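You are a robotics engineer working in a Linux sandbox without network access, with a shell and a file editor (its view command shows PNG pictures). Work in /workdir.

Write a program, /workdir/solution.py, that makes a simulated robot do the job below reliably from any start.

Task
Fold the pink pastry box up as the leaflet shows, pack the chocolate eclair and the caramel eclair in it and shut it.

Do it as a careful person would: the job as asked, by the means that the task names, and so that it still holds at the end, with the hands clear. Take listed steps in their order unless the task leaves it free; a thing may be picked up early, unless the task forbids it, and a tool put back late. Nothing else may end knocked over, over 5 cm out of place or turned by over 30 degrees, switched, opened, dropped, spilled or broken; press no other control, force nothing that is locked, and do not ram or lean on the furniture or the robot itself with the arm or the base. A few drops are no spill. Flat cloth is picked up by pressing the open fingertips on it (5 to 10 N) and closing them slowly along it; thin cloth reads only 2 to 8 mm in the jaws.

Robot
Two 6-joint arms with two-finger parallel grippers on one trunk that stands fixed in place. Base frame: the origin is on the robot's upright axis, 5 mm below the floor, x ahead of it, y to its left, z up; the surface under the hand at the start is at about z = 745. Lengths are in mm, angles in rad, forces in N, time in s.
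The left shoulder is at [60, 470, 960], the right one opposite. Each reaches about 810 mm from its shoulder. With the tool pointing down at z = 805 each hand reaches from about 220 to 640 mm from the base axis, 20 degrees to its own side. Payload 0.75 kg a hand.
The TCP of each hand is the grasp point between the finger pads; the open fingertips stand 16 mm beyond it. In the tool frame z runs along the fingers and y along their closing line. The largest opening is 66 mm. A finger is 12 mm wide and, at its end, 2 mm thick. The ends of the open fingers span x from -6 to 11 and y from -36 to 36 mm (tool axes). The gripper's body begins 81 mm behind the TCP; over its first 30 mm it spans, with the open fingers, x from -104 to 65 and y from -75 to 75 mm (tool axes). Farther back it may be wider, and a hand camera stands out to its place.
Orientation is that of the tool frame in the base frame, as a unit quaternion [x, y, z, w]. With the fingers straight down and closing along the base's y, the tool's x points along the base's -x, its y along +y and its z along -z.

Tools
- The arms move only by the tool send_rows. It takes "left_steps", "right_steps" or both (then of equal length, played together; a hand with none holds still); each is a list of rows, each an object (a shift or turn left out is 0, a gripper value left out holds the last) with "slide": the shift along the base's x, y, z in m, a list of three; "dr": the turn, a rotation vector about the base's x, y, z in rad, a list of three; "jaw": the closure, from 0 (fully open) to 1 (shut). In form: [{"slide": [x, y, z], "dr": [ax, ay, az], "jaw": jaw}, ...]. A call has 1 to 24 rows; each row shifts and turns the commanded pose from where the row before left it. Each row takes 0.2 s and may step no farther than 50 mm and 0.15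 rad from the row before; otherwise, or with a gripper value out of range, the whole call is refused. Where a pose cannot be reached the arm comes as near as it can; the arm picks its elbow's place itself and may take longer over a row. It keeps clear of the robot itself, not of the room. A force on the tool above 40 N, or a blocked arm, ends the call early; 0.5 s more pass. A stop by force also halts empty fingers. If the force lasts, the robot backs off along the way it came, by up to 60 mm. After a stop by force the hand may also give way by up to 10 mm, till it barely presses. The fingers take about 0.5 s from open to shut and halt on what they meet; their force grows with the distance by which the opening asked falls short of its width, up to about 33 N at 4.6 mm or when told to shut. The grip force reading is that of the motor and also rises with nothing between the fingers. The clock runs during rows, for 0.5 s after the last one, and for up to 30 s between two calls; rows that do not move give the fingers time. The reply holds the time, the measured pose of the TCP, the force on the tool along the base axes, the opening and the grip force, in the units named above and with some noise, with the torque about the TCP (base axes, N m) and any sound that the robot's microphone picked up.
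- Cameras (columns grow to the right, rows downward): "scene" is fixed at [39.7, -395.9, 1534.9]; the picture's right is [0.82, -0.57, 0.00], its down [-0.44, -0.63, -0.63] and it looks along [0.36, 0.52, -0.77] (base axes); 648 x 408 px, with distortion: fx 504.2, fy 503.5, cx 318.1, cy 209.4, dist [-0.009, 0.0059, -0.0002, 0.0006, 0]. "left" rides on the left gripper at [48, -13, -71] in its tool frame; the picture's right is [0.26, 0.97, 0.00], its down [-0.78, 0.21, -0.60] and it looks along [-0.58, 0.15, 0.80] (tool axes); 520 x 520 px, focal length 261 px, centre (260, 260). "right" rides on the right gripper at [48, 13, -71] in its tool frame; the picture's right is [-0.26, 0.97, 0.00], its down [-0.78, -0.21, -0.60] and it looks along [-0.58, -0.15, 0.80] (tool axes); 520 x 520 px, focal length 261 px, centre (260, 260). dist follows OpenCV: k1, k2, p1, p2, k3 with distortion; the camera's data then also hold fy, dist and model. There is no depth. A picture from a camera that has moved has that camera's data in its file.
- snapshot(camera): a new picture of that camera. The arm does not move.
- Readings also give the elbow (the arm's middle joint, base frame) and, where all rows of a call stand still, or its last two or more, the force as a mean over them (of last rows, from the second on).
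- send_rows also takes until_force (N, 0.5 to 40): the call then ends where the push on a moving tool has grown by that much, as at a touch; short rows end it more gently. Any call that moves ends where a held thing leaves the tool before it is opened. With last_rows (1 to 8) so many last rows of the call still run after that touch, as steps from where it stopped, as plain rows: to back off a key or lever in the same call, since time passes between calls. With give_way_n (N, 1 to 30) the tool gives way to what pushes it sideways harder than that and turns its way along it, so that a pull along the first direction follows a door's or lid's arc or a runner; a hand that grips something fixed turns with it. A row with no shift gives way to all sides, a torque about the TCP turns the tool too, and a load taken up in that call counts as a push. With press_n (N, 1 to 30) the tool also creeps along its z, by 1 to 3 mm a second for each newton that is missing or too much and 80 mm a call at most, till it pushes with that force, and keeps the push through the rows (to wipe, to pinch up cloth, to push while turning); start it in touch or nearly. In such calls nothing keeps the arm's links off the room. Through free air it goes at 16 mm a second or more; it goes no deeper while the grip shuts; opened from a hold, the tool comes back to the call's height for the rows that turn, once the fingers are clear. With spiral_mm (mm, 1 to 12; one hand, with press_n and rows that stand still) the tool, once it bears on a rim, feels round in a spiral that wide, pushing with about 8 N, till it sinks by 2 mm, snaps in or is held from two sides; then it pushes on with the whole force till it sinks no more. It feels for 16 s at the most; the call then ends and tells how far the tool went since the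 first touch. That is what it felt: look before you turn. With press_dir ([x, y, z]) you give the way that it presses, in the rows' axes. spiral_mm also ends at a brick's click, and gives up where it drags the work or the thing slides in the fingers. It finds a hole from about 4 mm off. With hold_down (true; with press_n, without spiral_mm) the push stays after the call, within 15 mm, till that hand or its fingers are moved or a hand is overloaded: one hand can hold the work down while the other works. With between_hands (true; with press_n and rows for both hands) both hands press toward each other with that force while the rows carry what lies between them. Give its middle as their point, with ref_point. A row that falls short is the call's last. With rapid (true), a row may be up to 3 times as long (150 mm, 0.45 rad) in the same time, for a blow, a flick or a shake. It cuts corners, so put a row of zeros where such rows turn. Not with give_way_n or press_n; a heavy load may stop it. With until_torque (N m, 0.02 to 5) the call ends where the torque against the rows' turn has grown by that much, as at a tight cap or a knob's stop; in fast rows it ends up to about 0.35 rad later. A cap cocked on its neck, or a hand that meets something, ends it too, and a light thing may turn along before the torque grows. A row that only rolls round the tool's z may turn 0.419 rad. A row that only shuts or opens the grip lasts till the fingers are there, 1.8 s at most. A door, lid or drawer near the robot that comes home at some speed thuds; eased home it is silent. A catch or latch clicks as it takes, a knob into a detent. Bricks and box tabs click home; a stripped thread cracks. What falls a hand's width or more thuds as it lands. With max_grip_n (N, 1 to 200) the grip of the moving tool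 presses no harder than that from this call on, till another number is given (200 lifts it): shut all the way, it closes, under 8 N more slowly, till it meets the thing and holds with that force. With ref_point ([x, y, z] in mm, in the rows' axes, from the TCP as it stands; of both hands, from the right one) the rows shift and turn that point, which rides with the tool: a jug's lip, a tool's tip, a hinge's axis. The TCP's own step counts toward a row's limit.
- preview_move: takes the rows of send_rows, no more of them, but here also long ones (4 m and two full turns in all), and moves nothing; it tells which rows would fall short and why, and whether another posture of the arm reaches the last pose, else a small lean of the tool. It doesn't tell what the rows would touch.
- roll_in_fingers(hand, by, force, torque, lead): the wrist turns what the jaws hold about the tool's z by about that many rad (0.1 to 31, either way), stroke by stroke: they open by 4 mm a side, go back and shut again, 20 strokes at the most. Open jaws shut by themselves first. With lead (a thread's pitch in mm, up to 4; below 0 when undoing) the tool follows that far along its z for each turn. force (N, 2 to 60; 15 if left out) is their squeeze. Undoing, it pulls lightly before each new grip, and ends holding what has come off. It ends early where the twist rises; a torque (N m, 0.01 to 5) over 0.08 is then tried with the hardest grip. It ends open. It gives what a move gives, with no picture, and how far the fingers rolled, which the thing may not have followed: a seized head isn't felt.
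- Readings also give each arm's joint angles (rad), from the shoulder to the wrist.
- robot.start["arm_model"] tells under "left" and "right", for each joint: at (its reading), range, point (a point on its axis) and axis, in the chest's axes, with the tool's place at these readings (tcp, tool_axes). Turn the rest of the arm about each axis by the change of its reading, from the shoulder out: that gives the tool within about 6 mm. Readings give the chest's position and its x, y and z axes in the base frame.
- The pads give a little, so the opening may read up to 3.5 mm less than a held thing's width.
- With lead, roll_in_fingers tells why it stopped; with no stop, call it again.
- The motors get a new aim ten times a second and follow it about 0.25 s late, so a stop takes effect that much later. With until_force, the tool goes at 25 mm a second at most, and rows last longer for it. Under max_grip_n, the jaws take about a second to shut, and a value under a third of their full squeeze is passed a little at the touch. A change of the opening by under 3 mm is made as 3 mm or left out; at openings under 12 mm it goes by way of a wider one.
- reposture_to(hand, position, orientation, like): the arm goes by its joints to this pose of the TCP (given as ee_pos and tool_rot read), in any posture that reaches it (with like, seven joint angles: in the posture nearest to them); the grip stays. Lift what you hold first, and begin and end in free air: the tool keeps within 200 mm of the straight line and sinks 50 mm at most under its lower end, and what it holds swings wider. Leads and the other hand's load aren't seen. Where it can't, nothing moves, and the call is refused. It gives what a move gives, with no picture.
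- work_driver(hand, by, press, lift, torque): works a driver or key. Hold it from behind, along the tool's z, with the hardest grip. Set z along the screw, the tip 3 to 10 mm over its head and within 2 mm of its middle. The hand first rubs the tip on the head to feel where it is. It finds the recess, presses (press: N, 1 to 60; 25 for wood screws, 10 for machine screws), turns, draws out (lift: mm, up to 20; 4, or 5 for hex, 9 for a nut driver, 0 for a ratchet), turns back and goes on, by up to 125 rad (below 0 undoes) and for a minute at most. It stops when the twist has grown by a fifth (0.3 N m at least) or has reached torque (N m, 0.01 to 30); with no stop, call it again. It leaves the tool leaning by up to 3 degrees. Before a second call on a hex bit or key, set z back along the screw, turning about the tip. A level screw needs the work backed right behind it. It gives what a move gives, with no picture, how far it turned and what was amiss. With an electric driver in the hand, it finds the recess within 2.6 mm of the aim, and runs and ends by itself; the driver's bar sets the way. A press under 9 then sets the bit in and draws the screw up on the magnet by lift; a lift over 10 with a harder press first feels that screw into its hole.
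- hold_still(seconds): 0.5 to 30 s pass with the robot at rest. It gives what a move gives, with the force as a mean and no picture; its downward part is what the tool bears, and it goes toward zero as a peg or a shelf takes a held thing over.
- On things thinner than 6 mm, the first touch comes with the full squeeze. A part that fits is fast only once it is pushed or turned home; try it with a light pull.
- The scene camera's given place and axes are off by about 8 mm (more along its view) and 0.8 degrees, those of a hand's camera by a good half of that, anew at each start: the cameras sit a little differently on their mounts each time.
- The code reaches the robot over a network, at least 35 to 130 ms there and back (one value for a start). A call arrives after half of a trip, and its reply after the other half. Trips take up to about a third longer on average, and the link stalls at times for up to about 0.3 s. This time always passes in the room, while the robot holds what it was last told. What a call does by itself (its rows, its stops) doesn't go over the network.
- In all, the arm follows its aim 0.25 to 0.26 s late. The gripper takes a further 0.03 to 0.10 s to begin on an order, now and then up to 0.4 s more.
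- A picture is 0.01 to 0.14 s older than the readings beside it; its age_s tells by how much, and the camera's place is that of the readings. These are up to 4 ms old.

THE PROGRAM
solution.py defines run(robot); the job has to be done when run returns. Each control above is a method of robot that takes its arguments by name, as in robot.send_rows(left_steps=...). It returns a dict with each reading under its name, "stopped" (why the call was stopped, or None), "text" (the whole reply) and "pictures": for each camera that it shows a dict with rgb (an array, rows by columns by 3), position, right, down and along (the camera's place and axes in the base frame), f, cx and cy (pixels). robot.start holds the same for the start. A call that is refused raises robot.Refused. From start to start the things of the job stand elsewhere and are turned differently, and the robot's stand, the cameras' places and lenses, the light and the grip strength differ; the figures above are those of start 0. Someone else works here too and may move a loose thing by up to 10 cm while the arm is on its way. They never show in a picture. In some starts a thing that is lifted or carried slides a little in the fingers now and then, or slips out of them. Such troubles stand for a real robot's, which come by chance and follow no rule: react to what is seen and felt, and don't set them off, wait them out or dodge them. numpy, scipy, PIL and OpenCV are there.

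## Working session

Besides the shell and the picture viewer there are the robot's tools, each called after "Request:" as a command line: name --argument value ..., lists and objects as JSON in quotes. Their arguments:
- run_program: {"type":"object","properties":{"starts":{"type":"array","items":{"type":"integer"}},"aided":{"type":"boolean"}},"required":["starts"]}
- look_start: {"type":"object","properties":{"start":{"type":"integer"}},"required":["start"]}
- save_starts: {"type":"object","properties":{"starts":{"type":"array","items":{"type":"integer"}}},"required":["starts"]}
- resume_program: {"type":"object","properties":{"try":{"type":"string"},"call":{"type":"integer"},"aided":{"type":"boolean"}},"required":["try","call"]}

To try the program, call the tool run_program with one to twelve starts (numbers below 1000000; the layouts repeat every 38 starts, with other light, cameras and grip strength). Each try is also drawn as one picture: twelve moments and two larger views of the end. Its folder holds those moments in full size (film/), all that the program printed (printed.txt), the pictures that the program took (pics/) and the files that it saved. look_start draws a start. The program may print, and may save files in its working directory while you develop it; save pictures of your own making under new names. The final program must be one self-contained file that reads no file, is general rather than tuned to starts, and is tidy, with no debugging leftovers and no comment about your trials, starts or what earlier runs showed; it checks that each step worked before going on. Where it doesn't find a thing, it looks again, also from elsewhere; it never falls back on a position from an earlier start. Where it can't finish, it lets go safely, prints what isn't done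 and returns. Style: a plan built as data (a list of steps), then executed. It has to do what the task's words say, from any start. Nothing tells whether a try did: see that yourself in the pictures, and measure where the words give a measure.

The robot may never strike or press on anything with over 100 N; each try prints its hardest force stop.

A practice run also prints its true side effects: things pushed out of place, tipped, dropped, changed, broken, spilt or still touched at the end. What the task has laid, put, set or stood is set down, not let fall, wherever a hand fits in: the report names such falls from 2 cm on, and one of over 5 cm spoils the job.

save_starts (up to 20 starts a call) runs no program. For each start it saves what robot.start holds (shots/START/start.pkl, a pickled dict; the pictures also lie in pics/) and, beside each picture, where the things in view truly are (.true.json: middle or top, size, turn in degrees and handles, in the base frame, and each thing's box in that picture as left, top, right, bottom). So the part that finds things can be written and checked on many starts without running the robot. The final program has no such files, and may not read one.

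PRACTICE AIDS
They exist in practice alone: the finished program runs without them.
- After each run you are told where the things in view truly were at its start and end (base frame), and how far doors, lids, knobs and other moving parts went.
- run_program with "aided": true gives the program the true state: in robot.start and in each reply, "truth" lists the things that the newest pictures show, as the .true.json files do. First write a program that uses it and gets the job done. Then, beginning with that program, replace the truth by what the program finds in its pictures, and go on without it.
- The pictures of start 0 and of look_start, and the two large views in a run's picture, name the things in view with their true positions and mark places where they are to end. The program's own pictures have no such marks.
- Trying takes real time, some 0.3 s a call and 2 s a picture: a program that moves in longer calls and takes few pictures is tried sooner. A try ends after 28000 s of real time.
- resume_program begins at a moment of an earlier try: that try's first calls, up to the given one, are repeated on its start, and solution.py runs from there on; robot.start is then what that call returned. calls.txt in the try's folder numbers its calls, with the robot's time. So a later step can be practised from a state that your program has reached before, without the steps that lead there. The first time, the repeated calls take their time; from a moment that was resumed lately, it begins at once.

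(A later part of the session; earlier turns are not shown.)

Request:
run_program --starts '[38,39,40,41,53,57,58,66,68,70,71,75]' --aided true

```text
start 38: the program ran to its end; ended at 958 s after 558 calls; force stops 0; side effects: pastry box flap is still touched; picture: runs/061_start38/film.png
truly, at the start (base frame, mm): pink pastry box middle [343.0, 103.0, 743.0], turned -110.0 degrees; chocolate eclair middle [477.0, -175.0, 759.0], turned -70.0 degrees; pink pastry box inside top [347.0, 102.0, 745.0], turned -110.0 degrees; caramel eclair middle [407.0, -204.0, 759.0], turned -66.0 degrees; pink pastry box front wall middle [269.0, 130.0, 743.0], turned to 0.0 degrees (shut 90.0, open 0.0); pink pastry box right front ear middle [236.0, 33.0, 743.0], turned to -0.0 degrees (shut 90.0, open 0.0); pink pastry box right outer wall middle [306.0, -1.0, 743.0], turned to -0.0 degrees (shut 90.0, open 0.0); pink pastry box right inner wall middle [285.0, -58.0, 743.0], turned to -0.0 degrees (shut 90.0, open 0.0); white eclair tray middle [442.0, -190.0, 746.0], turned -158.0 degrees; pink pastry box right wall top middle [295.0, -30.0, 743.0], turned to -0.0 degrees (shut 90.0, open 0.0); pink pastry box left front ear middle [305.0, 226.0, 743.0], turned to -0.0 degrees (shut 90.0, open 0.0); pink pastry box back wall middle [418.0, 76.0, 743.0], turned to -0.0 degrees (shut 90.0, open 0.0); pink pastry box right back ear middle [382.0, -19.0, 743.0], turned to 0.0 degrees (shut 90.0, open 0.0); pink pastry box left outer wall middle [381.0, 208.0, 743.0], turned to -0.0 degrees (shut 90.0, open 0.0); pink pastry box left wall top middle [392.0, 237.0, 743.0], turned to -0.0 degrees (shut 90.0, open 0.0); pink pastry box left back ear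 middle [451.0, 173.0, 743.0], turned to 0.0 degrees (shut 90.0, open 0.0)
truly, at the end (base frame, mm): pink pastry box middle [412.0, -36.0, 743.0], turned -87.0 degrees; chocolate eclair middle [437.0, -43.0, 758.0], turned -86.0 degrees; caramel eclair middle [386.0, -46.0, 758.0], turned -88.0 degrees; pink pastry box tuck flap middle [368.0, -38.0, 853.0], turned to 75.0 degrees (shut 90.0, open 0.0); pink pastry box lid middle [425.0, -35.0, 832.0], turned to 46.3 degrees (shut 90.0, open 0.0); pink pastry box right lid wing middle [415.0, -104.0, 818.0], turned to 100.8 degrees (shut 90.0, open 0.0); pink pastry box front wall middle [361.0, -39.0, 771.0], turned to 90.6 degrees (shut 90.0, open 0.0); pink pastry box right wall top middle [416.0, -116.0, 799.0], turned to 83.4 degrees (shut 90.0, open 0.0); pink pastry box left lid wing middle [408.0, 31.0, 818.0], turned to 103.3 degrees (shut 90.0, open 0.0); pink pastry box right inner wall middle [415.0, -112.0, 773.0], turned to 95.8 degrees (shut 90.0, open 0.0); pink pastry box right outer wall middle [416.0, -120.0, 771.0], turned to 89.5 degrees (shut 90.0, open 0.0); pink pastry box left wall top middle [408.0, 44.0, 798.0], turned to 92.0 degrees (shut 90.0, open 0.0); pink pastry box back wall middle [462.0, -34.0, 771.0], turned to 91.3 degrees (shut 90.0, open 0.0); pink pastry box left outer wall middle [408.0, 47.0, 771.0], turned to 89.5 degrees (shut 90.0, open 0.0); white eclair tray middle [453.0, -210.0, 746.0], turned -159.0 degrees; leaflet middle [740.0, 134.0, 875.0], turned -83.0 degrees
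truly, parts that move: pink pastry box front wall turns from 90 (shut) to 0 (open) degrees: 0 at the start, 0 to 90.7 on the way, 90.6 at the end; pink pastry box right front ear turns from 90 (shut) to 0 (open) degrees: -0 at the start, -7.1 to 159.2 on the way, 89.4 at the end; pink pastry box right outer wall turns from 90 (shut) to 0 (open) degrees: -0 at the start, -0.4 to 90.5 on the way, 89.5 at the end; pink pastry box right inner wall turns from 90 (shut) to 0 (open) degrees: -0 at the start, -0 to 109.3 on the way, 95.8 at the end; pink pastry box right wall top turns from 90 (shut) to 0 (open) degrees: -0 at the start, -0.1 to 98.4 on the way, 83.4 at the end; pink pastry box left front ear turns from 90 (shut) to 0 (open) degrees: -0 at the start, -0 to 150.8 on the way, 89.4 at the end; pink pastry box back wall turns from 90 (shut) to 0 (open) degrees: -0 at the start, -0 to 149.1 on the way, 91.3 at the end; pink pastry box right back ear turns from 90 (shut) to 0 (open) degrees: 0 at the start, -30.6 to 131.6 on the way, 89.4 at the end

start 39: the program ran to its end; ended at 294 s after 164 calls; force stops 0; side effects: eclair tray was pushed out of place; pastry box is still touched; picture: runs/061_start39/film.png
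truly, at the start (base frame, mm): pink pastry box middle [324.0, 128.0, 748.0], turned -29.0 degrees; chocolate eclair middle [481.0, -62.0, 763.0], turned -23.0 degrees; pink pastry box inside top [326.0, 132.0, 749.0], turned -29.0 degrees; caramel eclair middle [453.0, -132.0, 763.0], turned -19.0 degrees; pink pastry box right front ear middle [376.0, 11.0, 748.0], turned to -0.0 degrees (shut 90.0, open 0.0); white eclair tray middle [467.0, -97.0, 750.0], turned -111.0 degrees; pink pastry box front wall middle [286.0, 59.0, 748.0], turned to 0.0 degrees (shut 90.0, open 0.0); pink pastry box right outer wall middle [421.0, 74.0, 748.0], turned to -0.0 degrees (shut 90.0, open 0.0); pink pastry box right wall top middle [448.0, 59.0, 748.0], turned to -0.0 degrees (shut 90.0, open 0.0); pink pastry box right inner wall middle [474.0, 45.0, 748.0], turned to -0.0 degrees (shut 90.0, open 0.0); pink pastry box back wall middle [362.0, 197.0, 748.0], turned to -0.0 degrees (shut 90.0, open 0.0); pink pastry box left back ear middle [272.0, 245.0, 748.0], turned to 0.0 degrees (shut 90.0, open 0.0); pink pastry box left outer wall middle [227.0, 182.0, 748.0], turned to -0.0 degrees (shut 90.0, open 0.0); pink pastry box left wall top middle [200.0, 197.0, 748.0], turned to -0.0 degrees (shut 90.0, open 0.0); pink pastry box lid middle [400.0, 265.0, 748.0], turned to -0.0 degrees (shut 90.0, open 0.0); pink pastry box left front ear middle [197.0, 110.0, 748.0], turned to -0.0 degrees (shut 90.0, open 0.0)
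truly, at the end (base frame, mm): pink pastry box middle [350.0, 56.0, 748.0], turned -81.0 degrees; chocolate eclair middle [530.0, -161.0, 763.0], turned -23.0 degrees; pink pastry box inside top [354.0, 57.0, 749.0], turned -81.0 degrees; caramel eclair middle [503.0, -232.0, 763.0], turned -19.0 degrees; pink pastry box right outer wall middle [367.0, -53.0, 748.0], turned to 0.0 degrees (shut 90.0, open 0.0); pink pastry box right front ear middle [289.0, -56.0, 748.0], turned to 0.0 degrees (shut 90.0, open 0.0); pink pastry box right wall top middle [371.0, -84.0, 748.0], turned to -0.0 degrees (shut 90.0, open 0.0); pink pastry box front wall middle [272.0, 45.0, 748.0], turned to 0.0 degrees (shut 90.0, open 0.0); pink pastry box right inner wall middle [376.0, -114.0, 748.0], turned to 0.0 degrees (shut 90.0, open 0.0); pink pastry box right back ear middle [442.0, -33.0, 748.0], turned to 0.1 degrees (shut 90.0, open 0.0); pink pastry box back wall middle [428.0, 68.0, 748.0], turned to -0.0 degrees (shut 90.0, open 0.0); pink pastry box left front ear middle [258.0, 146.0, 748.0], turned to 0.0 degrees (shut 90.0, open 0.0); pink pastry box left outer wall middle [334.0, 166.0, 748.0], turned to 0.0 degrees (shut 90.0, open 0.0); pink pastry box right lid wing middle [519.0, -11.0, 748.0], turned to 0.1 degrees (shut 90.0, open 0.0); pink pastry box lid middle [505.0, 80.0, 748.0], turned to 0.0 degrees (shut 90.0, open 0.0); pink pastry box left back ear middle [412.0, 169.0, 748.0], turned to 0.1 degrees (shut 90.0, open 0.0)
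truly, parts that move: pink pastry box right front ear turns from 90 (shut) to 0 (open) degrees: -0 at the start, -0 to -0 on the way, 0 at the end; pink pastry box front wall turns from 90 (shut) to 0 (open) degrees: 0 at the start, 0 to 0 on the way, 0 at the end; pink pastry box right outer wall turns from 90 (shut) to 0 (open) degrees: -0 at the start, -0 to -0 on the way, 0 at the end; pink pastry box right wall top turns from 90 (shut) to 0 (open) degrees: -0 at the start, -0 to -0 on the way, -0 at the end; pink pastry box right inner wall turns from 90 (shut) to 0 (open) degrees: -0 at the start, -0 to -0 on the way, 0 at the end; pink pastry box back wall turns from 90 (shut) to 0 (open) degrees: -0 at the start, -0 to -0 on the way, -0 at the end; pink pastry box left back ear turns from 90 (shut) to 0 (open) degrees: 0 at the start, 0 to 0.1 on the way, 0.1 at the end; pink pastry box left outer wall turns from 90 (shut) to 0 (open) degrees: -0 at the start, -0 to -0 on the way, 0 at the end

start 40: the program ran to its end; ended at 936 s after 490 calls; force stops 1, the hardest at 40 N; side effects: eclair tray was pushed out of place; pastry box front is still touched; pastry box right front ear is still touched; pastry box left roll is still touched; picture: runs/061_start40/film.png
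truly, at the start (base frame, mm): pink pastry box middle [500.0, 240.0, 745.0], turned 51.0 degrees; chocolate eclair middle [527.0, -102.0, 760.0], turned 46.0 degrees; pink pastry box inside top [497.0, 243.0, 746.0], turned 51.0 degrees; caramel eclair middle [584.0, -152.0, 760.0], turned 50.0 degrees; pink pastry box back wall middle [439.0, 290.0, 745.0], turned to -0.0 degrees (shut 90.0, open 0.0); pink pastry box lid middle [379.0, 339.0, 745.0], turned to -0.0 degrees (shut 90.0, open 0.0); pink pastry box right back ear middle [505.0, 368.0, 745.0], turned to 0.0 degrees (shut 90.0, open 0.0); pink pastry box right lid wing middle [437.0, 411.0, 745.0], turned to 0.0 degrees (shut 90.0, open 0.0); pink pastry box left back ear middle [376.0, 210.0, 745.0], turned to 0.0 degrees (shut 90.0, open 0.0); pink pastry box left lid wing middle [321.0, 268.0, 745.0], turned to 0.0 degrees (shut 90.0, open 0.0); pink pastry box right outer wall middle [571.0, 326.0, 745.0], turned to -0.0 degrees (shut 90.0, open 0.0); pink pastry box tuck flap middle [322.0, 386.0, 745.0], turned to -0.0 degrees (shut 90.0, open 0.0); pink pastry box left outer wall middle [430.0, 154.0, 745.0], turned to -0.0 degrees (shut 90.0, open 0.0); pink pastry box right wall top middle [590.0, 350.0, 745.0], turned to -0.0 degrees (shut 90.0, open 0.0); pink pastry box front wall middle [561.0, 190.0, 745.0], turned to 0.0 degrees (shut 90.0, open 0.0); pink pastry box left wall top middle [411.0, 130.0, 745.0], turned to -0.0 degrees (shut 90.0, open 0.0)
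truly, at the end (base frame, mm): pink pastry box middle [407.0, 92.0, 745.0], turned -89.0 degrees; chocolate eclair middle [433.0, -219.0, 760.0], turned 73.0 degrees; pink pastry box inside top [411.0, 93.0, 747.0], turned -89.0 degrees; caramel eclair middle [503.0, -244.0, 760.0], turned 79.0 degrees; pink pastry box right front ear middle [378.0, 12.0, 772.0], turned to 89.2 degrees (shut 90.0, open 0.0); pink pastry box front wall middle [355.0, 92.0, 772.0], turned to 88.3 degrees (shut 90.0, open 0.0); pink pastry box right outer wall middle [409.0, -18.0, 748.0], turned to 4.2 degrees (shut 90.0, open 0.0); pink pastry box right back ear middle [439.0, 8.0, 772.0], turned to 75.9 degrees (shut 90.0, open 0.0); pink pastry box left front ear middle [375.0, 172.0, 772.0], turned to 89.4 degrees (shut 90.0, open 0.0); pink pastry box right wall top middle [409.0, -48.0, 752.0], turned to 42.9 degrees (shut 90.0, open 0.0); pink pastry box left wall top middle [405.0, 173.0, 800.0], turned to 90.4 degrees (shut 90.0, open 0.0); pink pastry box left outer wall middle [405.0, 176.0, 773.0], turned to 89.4 degrees (shut 90.0, open 0.0); pink pastry box right inner wall middle [410.0, -68.0, 774.0], turned to -0.2 degrees (shut 90.0, open 0.0); pink pastry box back wall middle [459.0, 93.0, 773.0], turned to 88.7 degrees (shut 90.0, open 0.0); pink pastry box right lid wing middle [482.0, 2.0, 847.0], turned to 1.3 degrees (shut 90.0, open 0.0); pink pastry box lid middle [480.0, 94.0, 846.0], turned to -23.2 degrees (shut 90.0, open 0.0)
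truly, parts that move: pink pastry box back wall turns from 90 (shut) to 0 (open) degrees: -0 at the start, -0 to 155.9 on the way, 88.7 at the end; pink pastry box lid turns from 90 (shut) to 0 (open) degrees: -0 at the start, -53.5 to 7 on the way, -23.2 at the end; pink pastry box right back ear turns from 90 (shut) to 0 (open) degrees: 0 at the start, -55.6 to 134.2 on the way, 75.9 at the end; pink pastry box right lid wing turns from 90 (shut) to 0 (open) degrees: 0 at the start, 0 to 2.3 on the way, 1.3 at the end; pink pastry box left back ear turns from 90 (shut) to 0 (open) degrees: 0 at the start, -55.6 to 141.9 on the way, 89.4 at the end; pink pastry box left lid wing turns from 90 (shut) to 0 (open) degrees: 0 at the start, -11.1 to 40.7 on the way, 2.6 at the end; pink pastry box right outer wall turns from 90 (shut) to 0 (open) degrees: -0 at the start, -0 to 15.9 on the way, 4.2 at the end; pink pastry box tuck flap turns from 90 (shut) to 0 (open) degrees: -0 at the start, -0 to 0.5 on the way, 0.4 at the end

start 41: the program ran to its end; ended at 966 s after 542 calls; force stops 0; side effects: eclair tray was pushed out of place; pastry box flap is still touched; picture: runs/061_start41/film.png
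truly, at the start (base frame, mm): pink pastry box middle [273.0, 233.0, 745.0], turned -72.0 degrees; chocolate eclair middle [525.0, -82.0, 760.0], turned -160.0 degrees; pink pastry box inside top [277.0, 234.0, 747.0], turned -72.0 degrees; caramel eclair middle [496.0, -11.0, 760.0], turned -156.0 degrees; pink pastry box back wall middle [349.0, 257.0, 745.0], turned to -0.0 degrees (shut 90.0, open 0.0); pink pastry box lid middle [422.0, 281.0, 745.0], turned to -0.0 degrees (shut 90.0, open 0.0); pink pastry box left lid wing middle [395.0, 368.0, 745.0], turned to 0.0 degrees (shut 90.0, open 0.0); pink pastry box left back ear middle [316.0, 354.0, 745.0], turned to 0.0 degrees (shut 90.0, open 0.0); pink pastry box right lid wing middle [451.0, 194.0, 745.0], turned to 0.0 degrees (shut 90.0, open 0.0); pink pastry box tuck flap middle [492.0, 303.0, 745.0], turned to -0.0 degrees (shut 90.0, open 0.0); pink pastry box right back ear middle [379.0, 159.0, 745.0], turned to 0.0 degrees (shut 90.0, open 0.0); pink pastry box left outer wall middle [239.0, 338.0, 745.0], turned to -0.0 degrees (shut 90.0, open 0.0); pink pastry box right outer wall middle [307.0, 127.0, 745.0], turned to -0.0 degrees (shut 90.0, open 0.0); pink pastry box left wall top middle [230.0, 368.0, 745.0], turned to -0.0 degrees (shut 90.0, open 0.0); pink pastry box right wall top middle [317.0, 98.0, 745.0], turned to -0.0 degrees (shut 90.0, open 0.0); pink pastry box front wall middle [199.0, 209.0, 745.0], turned to 0.0 degrees (shut 90.0, open 0.0)
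truly, at the end (base frame, mm): pink pastry box middle [409.0, -26.0, 745.0], turned -87.0 degrees; chocolate eclair middle [426.0, -29.0, 759.0], turned -86.0 degrees; caramel eclair middle [377.0, -24.0, 759.0], turned -87.0 degrees; pink pastry box tuck flap middle [367.0, -28.0, 856.0], turned to 76.2 degrees (shut 90.0, open 0.0); pink pastry box lid middle [423.0, -25.0, 834.0], turned to 45.3 degrees (shut 90.0, open 0.0); pink pastry box right lid wing middle [413.0, -94.0, 821.0], turned to 101.0 degrees (shut 90.0, open 0.0); pink pastry box front wall middle [358.0, -29.0, 772.0], turned to 90.7 degrees (shut 90.0, open 0.0); pink pastry box right wall top middle [414.0, -106.0, 800.0], turned to 87.7 degrees (shut 90.0, open 0.0); pink pastry box left lid wing middle [406.0, 41.0, 821.0], turned to 103.3 degrees (shut 90.0, open 0.0); pink pastry box right inner wall middle [413.0, -102.0, 774.0], turned to 91.6 degrees (shut 90.0, open 0.0); pink pastry box right outer wall middle [414.0, -109.0, 773.0], turned to 89.5 degrees (shut 90.0, open 0.0); pink pastry box left wall top middle [405.0, 54.0, 800.0], turned to 86.6 degrees (shut 90.0, open 0.0); pink pastry box back wall middle [460.0, -23.0, 773.0], turned to 91.2 degrees (shut 90.0, open 0.0); pink pastry box left outer wall middle [405.0, 57.0, 773.0], turned to 89.5 degrees (shut 90.0, open 0.0); white eclair tray middle [507.0, -202.0, 748.0], turned 113.0 degrees; leaflet middle [736.0, 295.0, 876.0], turned -76.0 degrees
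truly, parts that move: pink pastry box back wall turns from 90 (shut) to 0 (open) degrees: -0 at the start, -0 to 151.9 on the way, 91.2 at the end; pink pastry box lid turns from 90 (shut) to 0 (open) degrees: -0 at the start, -51.7 to 73.4 on the way, 45.3 at the end; pink pastry box left lid wing turns from 90 (shut) to 0 (open) degrees: 0 at the start, -11.8 to 172 on the way, 103.3 at the end; pink pastry box left back ear turns from 90 (shut) to 0 (open) degrees: 0 at the start, -41.5 to 142.3 on the way, 89.4 at the end; pink pastry box right lid wing turns from 90 (shut) to 0 (open) degrees: 0 at the start, 0 to 172 on the way, 101 at the end; pink pastry box tuck flap turns from 90 (shut) to 0 (open) degrees: -0 at the start, -0 to 115 on the way, 76.2 at the end; pink pastry box right back ear turns from 90 (shut) to 0 (open) degrees: 0 at the start, -41.5 to 132 on the way, 89.4 at the end; pink pastry box left outer wall turns from 90 (shut) to 0 (open) degrees: -0 at the start, -0 to 90.5 on the way, 89.5 at the end

start 53: the program ran to its end; ended at 647 s after 374 calls; force stops 0; side effects: eclair tray was pushed out of place; pastry box front is still touched; pastry box right front ear is still touched; pastry box left roll is still touched; picture: runs/061_start53/film.png
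truly, at the start (base frame, mm): pink pastry box middle [333.0, 149.0, 734.0], turned -66.0 degrees; chocolate eclair middle [581.0, -70.0, 749.0], turned 6.0 degrees; pink pastry box inside top [336.0, 151.0, 735.0], turned -66.0 degrees; caramel eclair middle [591.0, -145.0, 749.0], turned 10.0 degrees; pink pastry box left lid wing middle [439.0, 297.0, 734.0], turned to 0.0 degrees (shut 90.0, open 0.0); pink pastry box left back ear middle [362.0, 274.0, 734.0], turned to 0.0 degrees (shut 90.0, open 0.0); pink pastry box lid middle [475.0, 213.0, 734.0], turned to -0.0 degrees (shut 90.0, open 0.0); pink pastry box back wall middle [405.0, 181.0, 734.0], turned to -0.0 degrees (shut 90.0, open 0.0); pink pastry box tuck flap middle [543.0, 243.0, 734.0], turned to -0.0 degrees (shut 90.0, open 0.0); pink pastry box left outer wall middle [287.0, 250.0, 734.0], turned to -0.0 degrees (shut 90.0, open 0.0); pink pastry box left wall top middle [275.0, 279.0, 734.0], turned to -0.0 degrees (shut 90.0, open 0.0); pink pastry box right lid wing middle [513.0, 129.0, 734.0], turned to 0.0 degrees (shut 90.0, open 0.0); pink pastry box left inner wall middle [263.0, 306.0, 734.0], turned to -0.0 degrees (shut 90.0, open 0.0); pink pastry box right back ear middle [445.0, 87.0, 734.0], turned to 0.0 degrees (shut 90.0, open 0.0); leaflet middle [707.0, 269.0, 865.0], turned -65.0 degrees; pink pastry box left front ear middle [220.0, 211.0, 734.0], turned to -0.0 degrees (shut 90.0, open 0.0)
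truly, at the end (base frame, mm): pink pastry box middle [404.0, 98.0, 734.0], turned -87.0 degrees; chocolate eclair middle [512.0, -170.0, 749.0], turned 6.0 degrees; pink pastry box inside top [408.0, 98.0, 736.0], turned -87.0 degrees; caramel eclair middle [523.0, -245.0, 749.0], turned 10.0 degrees; pink pastry box right front ear middle [379.0, 16.0, 761.0], turned to 89.1 degrees (shut 90.0, open 0.0); pink pastry box front wall middle [352.0, 95.0, 761.0], turned to 88.5 degrees (shut 90.0, open 0.0); pink pastry box right outer wall middle [410.0, -13.0, 736.0], turned to 3.4 degrees (shut 90.0, open 0.0); pink pastry box right back ear middle [439.0, 14.0, 761.0], turned to 74.6 degrees (shut 90.0, open 0.0); pink pastry box right wall top middle [412.0, -42.0, 740.0], turned to 43.8 degrees (shut 90.0, open 0.0); pink pastry box left inner wall middle [400.0, 175.0, 762.0], turned to 86.2 degrees (shut 90.0, open 0.0); pink pastry box left wall top middle [400.0, 178.0, 789.0], turned to 93.0 degrees (shut 90.0, open 0.0); pink pastry box left outer wall middle [400.0, 182.0, 761.0], turned to 89.4 degrees (shut 90.0, open 0.0); pink pastry box right inner wall middle [413.0, -63.0, 762.0], turned to -0.1 degrees (shut 90.0, open 0.0); pink pastry box back wall middle [456.0, 101.0, 762.0], turned to 88.6 degrees (shut 90.0, open 0.0); pink pastry box right lid wing middle [481.0, 10.0, 836.0], turned to 1.2 degrees (shut 90.0, open 0.0); pink pastry box lid middle [477.0, 102.0, 835.0], turned to -21.9 degrees (shut 90.0, open 0.0)
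truly, parts that move: pink pastry box left lid wing turns from 90 (shut) to 0 (open) degrees: 0 at the start, -11.9 to 42.4 on the way, 2.7 at the end; pink pastry box left back ear turns from 90 (shut) to 0 (open) degrees: 0 at the start, -36.8 to 141.3 on the way, 89.4 at the end; pink pastry box lid turns from 90 (shut) to 0 (open) degrees: -0 at the start, -49.9 to 6.7 on the way, -21.9 at the end; pink pastry box back wall turns from 90 (shut) to 0 (open) degrees: -0 at the start, -0 to 150.7 on the way, 88.6 at the end; pink pastry box tuck flap turns from 90 (shut) to 0 (open) degrees: -0 at the start, -0 to 0.3 on the way, 0.2 at the end; pink pastry box left outer wall turns from 90 (shut) to 0 (open) degrees: -0 at the start, -0 to 90.5 on the way, 89.4 at the end; pink pastry box left wall top turns from 90 (shut) to 0 (open) degrees: -0 at the start, -0 to 93 on the way, 93 at the end; pink pastry box right lid wing turns from 90 (shut) to 0 (open) degrees: 0 at the start, 0 to 1.8 on the way, 1.2 at the end

start 57: the program ran to its end; ended at 954 s after 546 calls; force stops 0; side effects: eclair tray was pushed out of place; pastry box lid is still touched; pastry box left dust is still touched; picture: runs/061_start57/film.png
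truly, at the start (base frame, mm): pink pastry box middle [333.0, 295.0, 747.0], turned -111.0 degrees; chocolate eclair middle [493.0, 30.0, 763.0], turned -41.0 degrees; pink pastry box inside top [337.0, 294.0, 749.0], turned -111.0 degrees; small cake middle [533.0, -808.0, 781.0], turned -75.0 degrees; pink pastry box left back ear middle [442.0, 362.0, 747.0], turned to 0.0 degrees (shut 90.0, open 0.0); cake pillar middle [672.0, -664.0, 811.0], turned -75.0 degrees; pink pastry box left wall top middle [384.0, 427.0, 747.0], turned to -0.0 degrees (shut 90.0, open 0.0); pink pastry box left outer wall middle [373.0, 398.0, 747.0], turned to -0.0 degrees (shut 90.0, open 0.0); pink pastry box left inner wall middle [395.0, 455.0, 747.0], turned to -0.0 degrees (shut 90.0, open 0.0); leaflet middle [667.0, 365.0, 879.0], turned -78.0 degrees; pink pastry box left lid wing middle [513.0, 324.0, 747.0], turned to 0.0 degrees (shut 90.0, open 0.0); pink pastry box back wall middle [407.0, 266.0, 747.0], turned to -0.0 degrees (shut 90.0, open 0.0); cake pillar middle [684.0, -712.0, 811.0], turned -75.0 degrees; pink pastry box left front ear middle [298.0, 419.0, 747.0], turned to -0.0 degrees (shut 90.0, open 0.0); pink pastry box lid middle [479.0, 238.0, 747.0], turned to -0.0 degrees (shut 90.0, open 0.0); pink pastry box front wall middle [260.0, 324.0, 747.0], turned to 0.0 degrees (shut 90.0, open 0.0)
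truly, at the end (base frame, mm): pink pastry box middle [373.0, -21.0, 763.0], turned -85.0 degrees; chocolate eclair middle [405.0, -21.0, 768.0], turned 94.0 degrees; pink pastry box inside top [377.0, -21.0, 763.0], turned -85.0 degrees; caramel eclair middle [360.0, -22.0, 782.0], turned 92.0 degrees; pink pastry box left lid wing middle [438.0, 37.0, 850.0], turned to 172.0 degrees (shut 90.0, open 0.0); pink pastry box left wall top middle [383.0, 60.0, 815.0], turned to 92.2 degrees (shut 90.0, open 0.0); pink pastry box lid middle [445.0, -15.0, 849.0], turned to 9.5 degrees (shut 90.0, open 0.0); pink pastry box left back ear middle [402.0, 62.0, 779.0], turned to 89.4 degrees (shut 90.0, open 0.0); pink pastry box left inner wall middle [375.0, 56.0, 790.0], turned to 87.1 degrees (shut 90.0, open 0.0); pink pastry box tuck flap middle [433.0, -16.0, 911.0], turned to 65.3 degrees (shut 90.0, open 0.0); pink pastry box left outer wall middle [374.0, 63.0, 789.0], turned to 89.5 degrees (shut 90.0, open 0.0); pink pastry box right lid wing middle [432.0, -85.0, 852.0], turned to 100.8 degrees (shut 90.0, open 0.0); pink pastry box left front ear middle [346.0, 57.0, 797.0], turned to 89.4 degrees (shut 90.0, open 0.0); pink pastry box back wall middle [430.0, -16.0, 774.0], turned to 89.9 degrees (shut 90.0, open 0.0); pink pastry box right wall top middle [396.0, -100.0, 816.0], turned to 84.2 degrees (shut 90.0, open 0.0); pink pastry box front wall middle [332.0, -25.0, 805.0], turned to 89.5 degrees (shut 90.0, open 0.0)
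truly, parts that move: pink pastry box left back ear turns from 90 (shut) to 0 (open) degrees: 0 at the start, -30.3 to 143.8 on the way, 89.4 at the end; pink pastry box left wall top turns from 90 (shut) to 0 (open) degrees: -0 at the start, -0 to 92.3 on the way, 92.2 at the end; pink pastry box left outer wall turns from 90 (shut) to 0 (open) degrees: -0 at the start, -0 to 90.5 on the way, 89.5 at the end; pink pastry box left inner wall turns from 90 (shut) to 0 (open) degrees: -0 at the start, -0 to 110.3 on the way, 87.1 at the end; pink pastry box left lid wing turns from 90 (shut) to 0 (open) degrees: 0 at the start, -12.3 to 172 on the way, 172 at the end; pink pastry box back wall turns from 90 (shut) to 0 (open) degrees: -0 at the start, -0 to 149 on the way, 89.9 at the end; pink pastry box left front ear turns from 90 (shut) to 0 (open) degrees: -0 at the start, -0 to 158 on the way, 89.4 at the end; pink pastry box lid turns from 90 (shut) to 0 (open) degrees: -0 at the start, -48.2 to 68.3 on the way, 9.5 at the end

start 58: the program ran to its end; ended at 379 s after 203 calls; force stops 0; side effects: pastry box leaflet is still touched; picture: runs/061_start58/film.png
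truly, at the start (base frame, mm): pink pastry box middle [319.0, -28.0, 738.0], turned -115.0 degrees; chocolate eclair middle [262.0, -361.0, 753.0], turned -172.0 degrees; pink pastry box inside top [323.0, -30.0, 740.0], turned -115.0 degrees; caramel eclair middle [248.0, -286.0, 753.0], turned -168.0 degrees; pink pastry box front wall middle [248.0, 5.0, 738.0], turned to 0.0 degrees (shut 90.0, open 0.0); pink pastry box right outer wall middle [272.0, -129.0, 738.0], turned to -0.0 degrees (shut 90.0, open 0.0); pink pastry box right front ear middle [205.0, -88.0, 738.0], turned to -0.0 degrees (shut 90.0, open 0.0); pink pastry box back wall middle [391.0, -62.0, 738.0], turned to -0.0 degrees (shut 90.0, open 0.0); pink pastry box right wall top middle [259.0, -157.0, 738.0], turned to -0.0 degrees (shut 90.0, open 0.0); pink pastry box right back ear middle [346.0, -154.0, 738.0], turned to 0.0 degrees (shut 90.0, open 0.0); pink pastry box left front ear middle [292.0, 97.0, 738.0], turned to -0.0 degrees (shut 90.0, open 0.0); pink pastry box left outer wall middle [366.0, 72.0, 738.0], turned to -0.0 degrees (shut 90.0, open 0.0); pink pastry box right inner wall middle [246.0, -184.0, 738.0], turned to -0.0 degrees (shut 90.0, open 0.0); pink pastry box left back ear middle [433.0, 31.0, 738.0], turned to 0.0 degrees (shut 90.0, open 0.0); pink pastry box left wall top middle [379.0, 100.0, 738.0], turned to -0.0 degrees (shut 90.0, open 0.0); pink pastry box lid middle [461.0, -95.0, 738.0], turned to -0.0 degrees (shut 90.0, open 0.0)
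truly, at the end (base frame, mm): pink pastry box middle [395.0, 51.0, 738.0], turned -87.0 degrees; chocolate eclair middle [309.0, -361.0, 753.0], turned -171.0 degrees; pink pastry box inside top [399.0, 52.0, 740.0], turned -87.0 degrees; caramel eclair middle [294.0, -287.0, 753.0], turned -167.0 degrees; pink pastry box left lid wing middle [468.0, 147.0, 839.0], turned to 2.5 degrees (shut 90.0, open 0.0); pink pastry box right lid wing middle [477.0, -37.0, 839.0], turned to 1.4 degrees (shut 90.0, open 0.0); pink pastry box right back ear middle [460.0, -47.0, 764.0], turned to -17.5 degrees (shut 90.0, open 0.0); pink pastry box left back ear middle [450.0, 155.0, 764.0], turned to -17.5 degrees (shut 90.0, open 0.0); pink pastry box right inner wall middle [403.0, -120.0, 739.0], turned to 0.0 degrees (shut 90.0, open 0.0); pink pastry box right wall top middle [401.0, -90.0, 739.0], turned to -0.0 degrees (shut 90.0, open 0.0); pink pastry box right outer wall middle [400.0, -59.0, 739.0], turned to 0.8 degrees (shut 90.0, open 0.0); pink pastry box left wall top middle [388.0, 193.0, 739.0], turned to 0.7 degrees (shut 90.0, open 0.0); pink pastry box left inner wall middle [387.0, 223.0, 739.0], turned to 0.4 degrees (shut 90.0, open 0.0); pink pastry box left outer wall middle [389.0, 162.0, 738.0], turned to 0.4 degrees (shut 90.0, open 0.0); pink pastry box lid middle [473.0, 55.0, 838.0], turned to -21.1 degrees (shut 90.0, open 0.0); pink pastry box tuck flap middle [505.0, 57.0, 904.0], turned to 0.0 degrees (shut 90.0, open 0.0)
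truly, parts that move: pink pastry box front wall turns from 90 (shut) to 0 (open) degrees: 0 at the start, 0 to 1.3 on the way, 1.3 at the end; pink pastry box right outer wall turns from 90 (shut) to 0 (open) degrees: -0 at the start, -0 to 0.8 on the way, 0.8 at the end; pink pastry box right front ear turns from 90 (shut) to 0 (open) degrees: -0 at the start, -0 to 0.7 on the way, 0.7 at the end; pink pastry box back wall turns from 90 (shut) to 0 (open) degrees: -0 at the start, -0 to 151.2 on the way, 84.9 at the end; pink pastry box right wall top turns from 90 (shut) to 0 (open) degrees: -0 at the start, -0 to -0 on the way, -0 at the end; pink pastry box right back ear turns from 90 (shut) to 0 (open) degrees: 0 at the start, -38.6 to 0.1 on the way, -17.5 at the end; pink pastry box left front ear turns from 90 (shut) to 0 (open) degrees: -0 at the start, -0 to 1.3 on the way, 1.3 at the end; pink pastry box left outer wall turns from 90 (shut) to 0 (open) degrees: -0 at the start, -0 to 3.4 on the way, 0.4 at the end

start 66: the program ran to its end; ended at 951 s after 517 calls; force stops 0; side effects: eclair tray was pushed out of place; pastry box lid is still touched; pastry box left dust is still touched; picture: runs/061_start66/film.png
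truly, at the start (base frame, mm): pink pastry box middle [372.0, 339.0, 734.0], turned -54.0 degrees; chocolate eclair middle [461.0, -22.0, 749.0], turned -6.0 degrees; pink pastry box inside top [375.0, 341.0, 736.0], turned -54.0 degrees; caramel eclair middle [456.0, -98.0, 749.0], turned -2.0 degrees; pink pastry box back wall middle [436.0, 386.0, 734.0], turned to -0.0 degrees (shut 90.0, open 0.0); pink pastry box right back ear middle [495.0, 302.0, 734.0], turned to 0.0 degrees (shut 90.0, open 0.0); pink pastry box right outer wall middle [437.0, 249.0, 734.0], turned to -0.0 degrees (shut 90.0, open 0.0); pink pastry box left back ear middle [374.0, 467.0, 734.0], turned to 0.0 degrees (shut 90.0, open 0.0); pink pastry box lid middle [498.0, 431.0, 734.0], turned to -0.0 degrees (shut 90.0, open 0.0); pink pastry box front wall middle [308.0, 293.0, 734.0], turned to 0.0 degrees (shut 90.0, open 0.0); pink pastry box left outer wall middle [306.0, 429.0, 734.0], turned to -0.0 degrees (shut 90.0, open 0.0); pink pastry box right wall top middle [455.0, 225.0, 734.0], turned to -0.0 degrees (shut 90.0, open 0.0); pink pastry box right lid wing middle [553.0, 358.0, 734.0], turned to 0.0 degrees (shut 90.0, open 0.0); pink pastry box right front ear middle [370.0, 211.0, 734.0], turned to -0.0 degrees (shut 90.0, open 0.0); pink pastry box left wall top middle [288.0, 454.0, 734.0], turned to -0.0 degrees (shut 90.0, open 0.0); pink pastry box left lid wing middle [444.0, 506.0, 734.0], turned to 0.0 degrees (shut 90.0, open 0.0)
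truly, at the end (base frame, mm): pink pastry box middle [385.0, -5.0, 734.0], turned -93.0 degrees; chocolate eclair middle [415.0, -5.0, 748.0], turned 86.0 degrees; pink pastry box inside top [389.0, -5.0, 736.0], turned -93.0 degrees; caramel eclair middle [366.0, -5.0, 748.0], turned 87.0 degrees; pink pastry box left lid wing middle [455.0, 44.0, 837.0], turned to 172.0 degrees (shut 90.0, open 0.0); pink pastry box lid middle [455.0, -8.0, 835.0], turned to -23.3 degrees (shut 90.0, open 0.0); pink pastry box left wall top middle [389.0, 76.0, 789.0], turned to 90.4 degrees (shut 90.0, open 0.0); pink pastry box tuck flap middle [484.0, -9.0, 903.0], turned to 0.0 degrees (shut 90.0, open 0.0); pink pastry box left inner wall middle [389.0, 72.0, 762.0], turned to 88.9 degrees (shut 90.0, open 0.0); pink pastry box left outer wall middle [389.0, 79.0, 762.0], turned to 89.5 degrees (shut 90.0, open 0.0); pink pastry box back wall middle [436.0, -7.0, 762.0], turned to 90.4 degrees (shut 90.0, open 0.0); pink pastry box right lid wing middle [434.0, -75.0, 843.0], turned to 101.3 degrees (shut 90.0, open 0.0); pink pastry box front wall middle [333.0, -2.0, 761.0], turned to 89.5 degrees (shut 90.0, open 0.0); pink pastry box right wall top middle [381.0, -85.0, 789.0], turned to 90.0 degrees (shut 90.0, open 0.0); pink pastry box right inner wall middle [381.0, -81.0, 763.0], turned to 89.2 degrees (shut 90.0, open 0.0); pink pastry box right outer wall middle [381.0, -88.0, 762.0], turned to 89.5 degrees (shut 90.0, open 0.0)
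truly, parts that move: pink pastry box back wall turns from 90 (shut) to 0 (open) degrees: -0 at the start, -0 to 152 on the way, 90.4 at the end; pink pastry box right back ear turns from 90 (shut) to 0 (open) degrees: 0 at the start, -41.7 to 127.7 on the way, 89.4 at the end; pink pastry box right outer wall turns from 90 (shut) to 0 (open) degrees: -0 at the start, -0.3 to 90.5 on the way, 89.5 at the end; pink pastry box left back ear turns from 90 (shut) to 0 (open) degrees: 0 at the start, -41.7 to 142.8 on the way, 89.4 at the end; pink pastry box lid turns from 90 (shut) to 0 (open) degrees: -0 at the start, -50.1 to 6.2 on the way, -23.3 at the end; pink pastry box front wall turns from 90 (shut) to 0 (open) degrees: 0 at the start, 0 to 90 on the way, 89.5 at the end; pink pastry box left outer wall turns from 90 (shut) to 0 (open) degrees: -0 at the start, -0 to 90.5 on the way, 89.5 at the end; pink pastry box right wall top turns from 90 (shut) to 0 (open) degrees: -0 at the start, -0 to 94.8 on the way, 90 at the end

start 68: the program ran to its end; ended at 993 s after 567 calls; force stops 0; side effects: eclair tray was pushed out of place; pastry box flap is still touched; picture: runs/061_start68/film.png
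truly, at the start (base frame, mm): pink pastry box middle [323.0, 277.0, 750.0], turned -81.0 degrees; chocolate eclair middle [328.0, -91.0, 765.0], turned 84.0 degrees; pink pastry box inside top [327.0, 277.0, 751.0], turned -81.0 degrees; caramel eclair middle [404.0, -96.0, 765.0], turned 88.0 degrees; pink pastry box left back ear middle [384.0, 389.0, 750.0], turned to 0.0 degrees (shut 90.0, open 0.0); pink pastry box left lid wing middle [464.0, 391.0, 750.0], turned to 0.0 degrees (shut 90.0, open 0.0); pink pastry box left outer wall middle [306.0, 386.0, 750.0], turned to -0.0 degrees (shut 90.0, open 0.0); pink pastry box left wall top middle [302.0, 417.0, 750.0], turned to -0.0 degrees (shut 90.0, open 0.0); pink pastry box left inner wall middle [297.0, 446.0, 750.0], turned to -0.0 degrees (shut 90.0, open 0.0); pink pastry box back wall middle [401.0, 288.0, 750.0], turned to -0.0 degrees (shut 90.0, open 0.0); pink pastry box lid middle [477.0, 300.0, 750.0], turned to -0.0 degrees (shut 90.0, open 0.0); white eclair tray middle [366.0, -93.0, 752.0], turned -4.0 degrees; pink pastry box left front ear middle [231.0, 366.0, 750.0], turned to -0.0 degrees (shut 90.0, open 0.0); pink pastry box tuck flap middle [550.0, 311.0, 750.0], turned to -0.0 degrees (shut 90.0, open 0.0); pink pastry box front wall middle [245.0, 265.0, 750.0], turned to 0.0 degrees (shut 90.0, open 0.0); pink pastry box right inner wall middle [348.0, 107.0, 750.0], turned to -0.0 degrees (shut 90.0, open 0.0)
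truly, at the end (base frame, mm): pink pastry box middle [421.0, -39.0, 750.0], turned -90.0 degrees; chocolate eclair middle [451.0, -37.0, 764.0], turned 86.0 degrees; caramel eclair middle [395.0, -37.0, 764.0], turned 88.0 degrees; pink pastry box tuck flap middle [383.0, -38.0, 872.0], turned to 66.6 degrees (shut 90.0, open 0.0); pink pastry box lid middle [439.0, -39.0, 842.0], turned to 40.6 degrees (shut 90.0, open 0.0); pink pastry box right lid wing middle [423.0, -107.0, 830.0], turned to 101.2 degrees (shut 90.0, open 0.0); pink pastry box front wall middle [369.0, -38.0, 777.0], turned to 89.5 degrees (shut 90.0, open 0.0); pink pastry box right wall top middle [421.0, -119.0, 805.0], turned to 82.1 degrees (shut 90.0, open 0.0); pink pastry box left lid wing middle [424.0, 29.0, 830.0], turned to 103.3 degrees (shut 90.0, open 0.0); pink pastry box right front ear middle [392.0, -119.0, 776.0], turned to 89.4 degrees (shut 90.0, open 0.0); pink pastry box right inner wall middle [421.0, -115.0, 779.0], turned to 97.1 degrees (shut 90.0, open 0.0); pink pastry box left wall top middle [422.0, 42.0, 805.0], turned to 84.4 degrees (shut 90.0, open 0.0); pink pastry box right outer wall middle [421.0, -122.0, 778.0], turned to 89.5 degrees (shut 90.0, open 0.0); pink pastry box left front ear middle [392.0, 42.0, 776.0], turned to 89.4 degrees (shut 90.0, open 0.0); pink pastry box left inner wall middle [422.0, 38.0, 779.0], turned to 94.8 degrees (shut 90.0, open 0.0); pink pastry box back wall middle [472.0, -39.0, 778.0], turned to 91.0 degrees (shut 90.0, open 0.0)
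truly, parts that move: pink pastry box left back ear turns from 90 (shut) to 0 (open) degrees: 0 at the start, -41.7 to 141.6 on the way, 89.4 at the end; pink pastry box left lid wing turns from 90 (shut) to 0 (open) degrees: 0 at the start, -11.9 to 172 on the way, 103.3 at the end; pink pastry box left outer wall turns from 90 (shut) to 0 (open) degrees: -0 at the start, -0 to 90.5 on the way, 89.5 at the end; pink pastry box left wall top turns from 90 (shut) to 0 (open) degrees: -0 at the start, -0 to 93.4 on the way, 84.4 at the end; pink pastry box left inner wall turns from 90 (shut) to 0 (open) degrees: -0 at the start, -0 to 109.3 on the way, 94.8 at the end; pink pastry box back wall turns from 90 (shut) to 0 (open) degrees: -0 at the start, -0 to 151.9 on the way, 91 at the end; pink pastry box lid turns from 90 (shut) to 0 (open) degrees: -0 at the start, -50 to 74.5 on the way, 40.6 at the end; pink pastry box left front ear turns from 90 (shut) to 0 (open) degrees: -0 at the start, -0 to 153.6 on the way, 89.4 at the end

start 70: the program ran to its end; ended at 1000 s after 544 calls; force stops 0; side effects: none; picture: runs/061_start70/film.png
truly, at the start (base frame, mm): pink pastry box middle [348.0, 245.0, 742.0], turned -118.0 degrees; chocolate eclair middle [305.0, -206.0, 758.0], turned -140.0 degrees; pink pastry box inside top [351.0, 243.0, 744.0], turned -118.0 degrees; caramel eclair middle [254.0, -150.0, 758.0], turned -136.0 degrees; pink pastry box right inner wall middle [267.0, 93.0, 742.0], turned to -0.0 degrees (shut 90.0, open 0.0); white eclair tray middle [279.0, -178.0, 745.0], turned 132.0 degrees; pink pastry box right wall top middle [281.0, 120.0, 742.0], turned to -0.0 degrees (shut 90.0, open 0.0);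 pink pastry box right back ear middle [368.0, 118.0, 742.0], turned to 0.0 degrees (shut 90.0, open 0.0); pink pastry box right outer wall middle [296.0, 147.0, 742.0], turned to -0.0 degrees (shut 90.0, open 0.0); pink pastry box left back ear middle [464.0, 299.0, 742.0], turned to 0.0 degrees (shut 90.0, open 0.0); pink pastry box right lid wing middle [443.0, 90.0, 742.0], turned to 0.0 degrees (shut 90.0, open 0.0); pink pastry box left outer wall middle [400.0, 343.0, 742.0], turned to -0.0 degrees (shut 90.0, open 0.0); pink pastry box left wall top middle [414.0, 370.0, 742.0], turned to -0.0 degrees (shut 90.0, open 0.0); pink pastry box left inner wall middle [428.0, 397.0, 742.0], turned to -0.0 degrees (shut 90.0, open 0.0); pink pastry box left lid wing middle [529.0, 253.0, 742.0], turned to 0.0 degrees (shut 90.0, open 0.0); pink pastry box back wall middle [418.0, 208.0, 742.0], turned to -0.0 degrees (shut 90.0, open 0.0)
truly, at the end (base frame, mm): pink pastry box right wall top middle [391.0, -83.0, 798.0], turned to 79.9 degrees (shut 90.0, open 0.0); white eclair tray middle [284.0, -180.0, 745.0], turned 132.0 degrees; pink pastry box right outer wall middle [391.0, -86.0, 770.0], turned to 89.6 degrees (shut 90.0, open 0.0); pink pastry box right lid wing middle [392.0, -70.0, 776.0], turned to 101.5 degrees (shut 90.0, open 0.0); pink pastry box lid middle [393.0, -2.0, 795.0], turned to 91.5 degrees (shut 90.0, open 0.0); pink pastry box left wall top middle [394.0, 78.0, 798.0], turned to 87.5 degrees (shut 90.0, open 0.0); pink pastry box front wall middle [341.0, -2.0, 770.0], turned to 89.3 degrees (shut 90.0, open 0.0); pink pastry box tuck flap middle [344.0, -2.0, 769.0], turned to 88.0 degrees (shut 90.0, open 0.0); pink pastry box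 left outer wall middle [394.0, 81.0, 770.0], turned to 89.5 degrees (shut 90.0, open 0.0); pink pastry box left inner wall middle [394.0, 74.0, 771.0], turned to 91.7 degrees (shut 90.0, open 0.0); pink pastry box back wall middle [443.0, -3.0, 770.0], turned to 91.2 degrees (shut 90.0, open 0.0)
truly, parts that move: pink pastry box right inner wall turns from 90 (shut) to 0 (open) degrees: -0 at the start, -0 to 108.8 on the way, 99.2 at the end; pink pastry box right wall top turns from 90 (shut) to 0 (open) degrees: -0 at the start, -0 to 86 on the way, 79.9 at the end; pink pastry box right back ear turns from 90 (shut) to 0 (open) degrees: 0 at the start, -35.1 to 125 on the way, 89.4 at the end; pink pastry box right outer wall turns from 90 (shut) to 0 (open) degrees: -0 at the start, -0 to 90.5 on the way, 89.6 at the end; pink pastry box left back ear turns from 90 (shut) to 0 (open) degrees: 0 at the start, -35.1 to 142 on the way, 89.4 at the end; pink pastry box right lid wing turns from 90 (shut) to 0 (open) degrees: 0 at the start, 0 to 172 on the way, 101.5 at the end; pink pastry box left outer wall turns from 90 (shut) to 0 (open) degrees: -0 at the start, -0.1 to 90.5 on the way, 89.5 at the end; pink pastry box left wall top turns from 90 (shut) to 0 (open) degrees: -0 at the start, -0 to 91 on the way, 87.5 at the end

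start 71: the program ran to its end; ended at 1015 s after 579 calls; force stops 0; side effects: eclair tray was pushed out of place; pastry box flap is still touched; picture: runs/061_start71/film.png
truly, at the start (base frame, mm): pink pastry box middle [293.0, 175.0, 743.0], turned -102.0 degrees; chocolate eclair middle [482.0, -175.0, 759.0], turned -141.0 degrees; pink pastry box inside top [297.0, 174.0, 745.0], turned -102.0 degrees; caramel eclair middle [432.0, -118.0, 758.0], turned -137.0 degrees; pink pastry box left back ear middle [390.0, 259.0, 743.0], turned to 0.0 degrees (shut 90.0, open 0.0); pink pastry box back wall middle [370.0, 158.0, 743.0], turned to -0.0 degrees (shut 90.0, open 0.0); pink pastry box left outer wall middle [316.0, 283.0, 743.0], turned to -0.0 degrees (shut 90.0, open 0.0); pink pastry box left wall top middle [323.0, 314.0, 743.0], turned to -0.0 degrees (shut 90.0, open 0.0); pink pastry box left lid wing middle [466.0, 232.0, 743.0], turned to 0.0 degrees (shut 90.0, open 0.0); pink pastry box lid middle [446.0, 142.0, 743.0], turned to -0.0 degrees (shut 90.0, open 0.0); pink pastry box right inner wall middle [257.0, 7.0, 743.0], turned to -0.0 degrees (shut 90.0, open 0.0); pink pastry box left inner wall middle [329.0, 343.0, 743.0], turned to -0.0 degrees (shut 90.0, open 0.0); pink pastry box right back ear middle [348.0, 59.0, 743.0], turned to 0.0 degrees (shut 90.0, open 0.0); pink pastry box right wall top middle [264.0, 36.0, 743.0], turned to -0.0 degrees (shut 90.0, open 0.0); pink pastry box left front ear middle [238.0, 291.0, 743.0], turned to -0.0 degrees (shut 90.0, open 0.0); white eclair tray middle [457.0, -146.0, 746.0], turned 131.0 degrees
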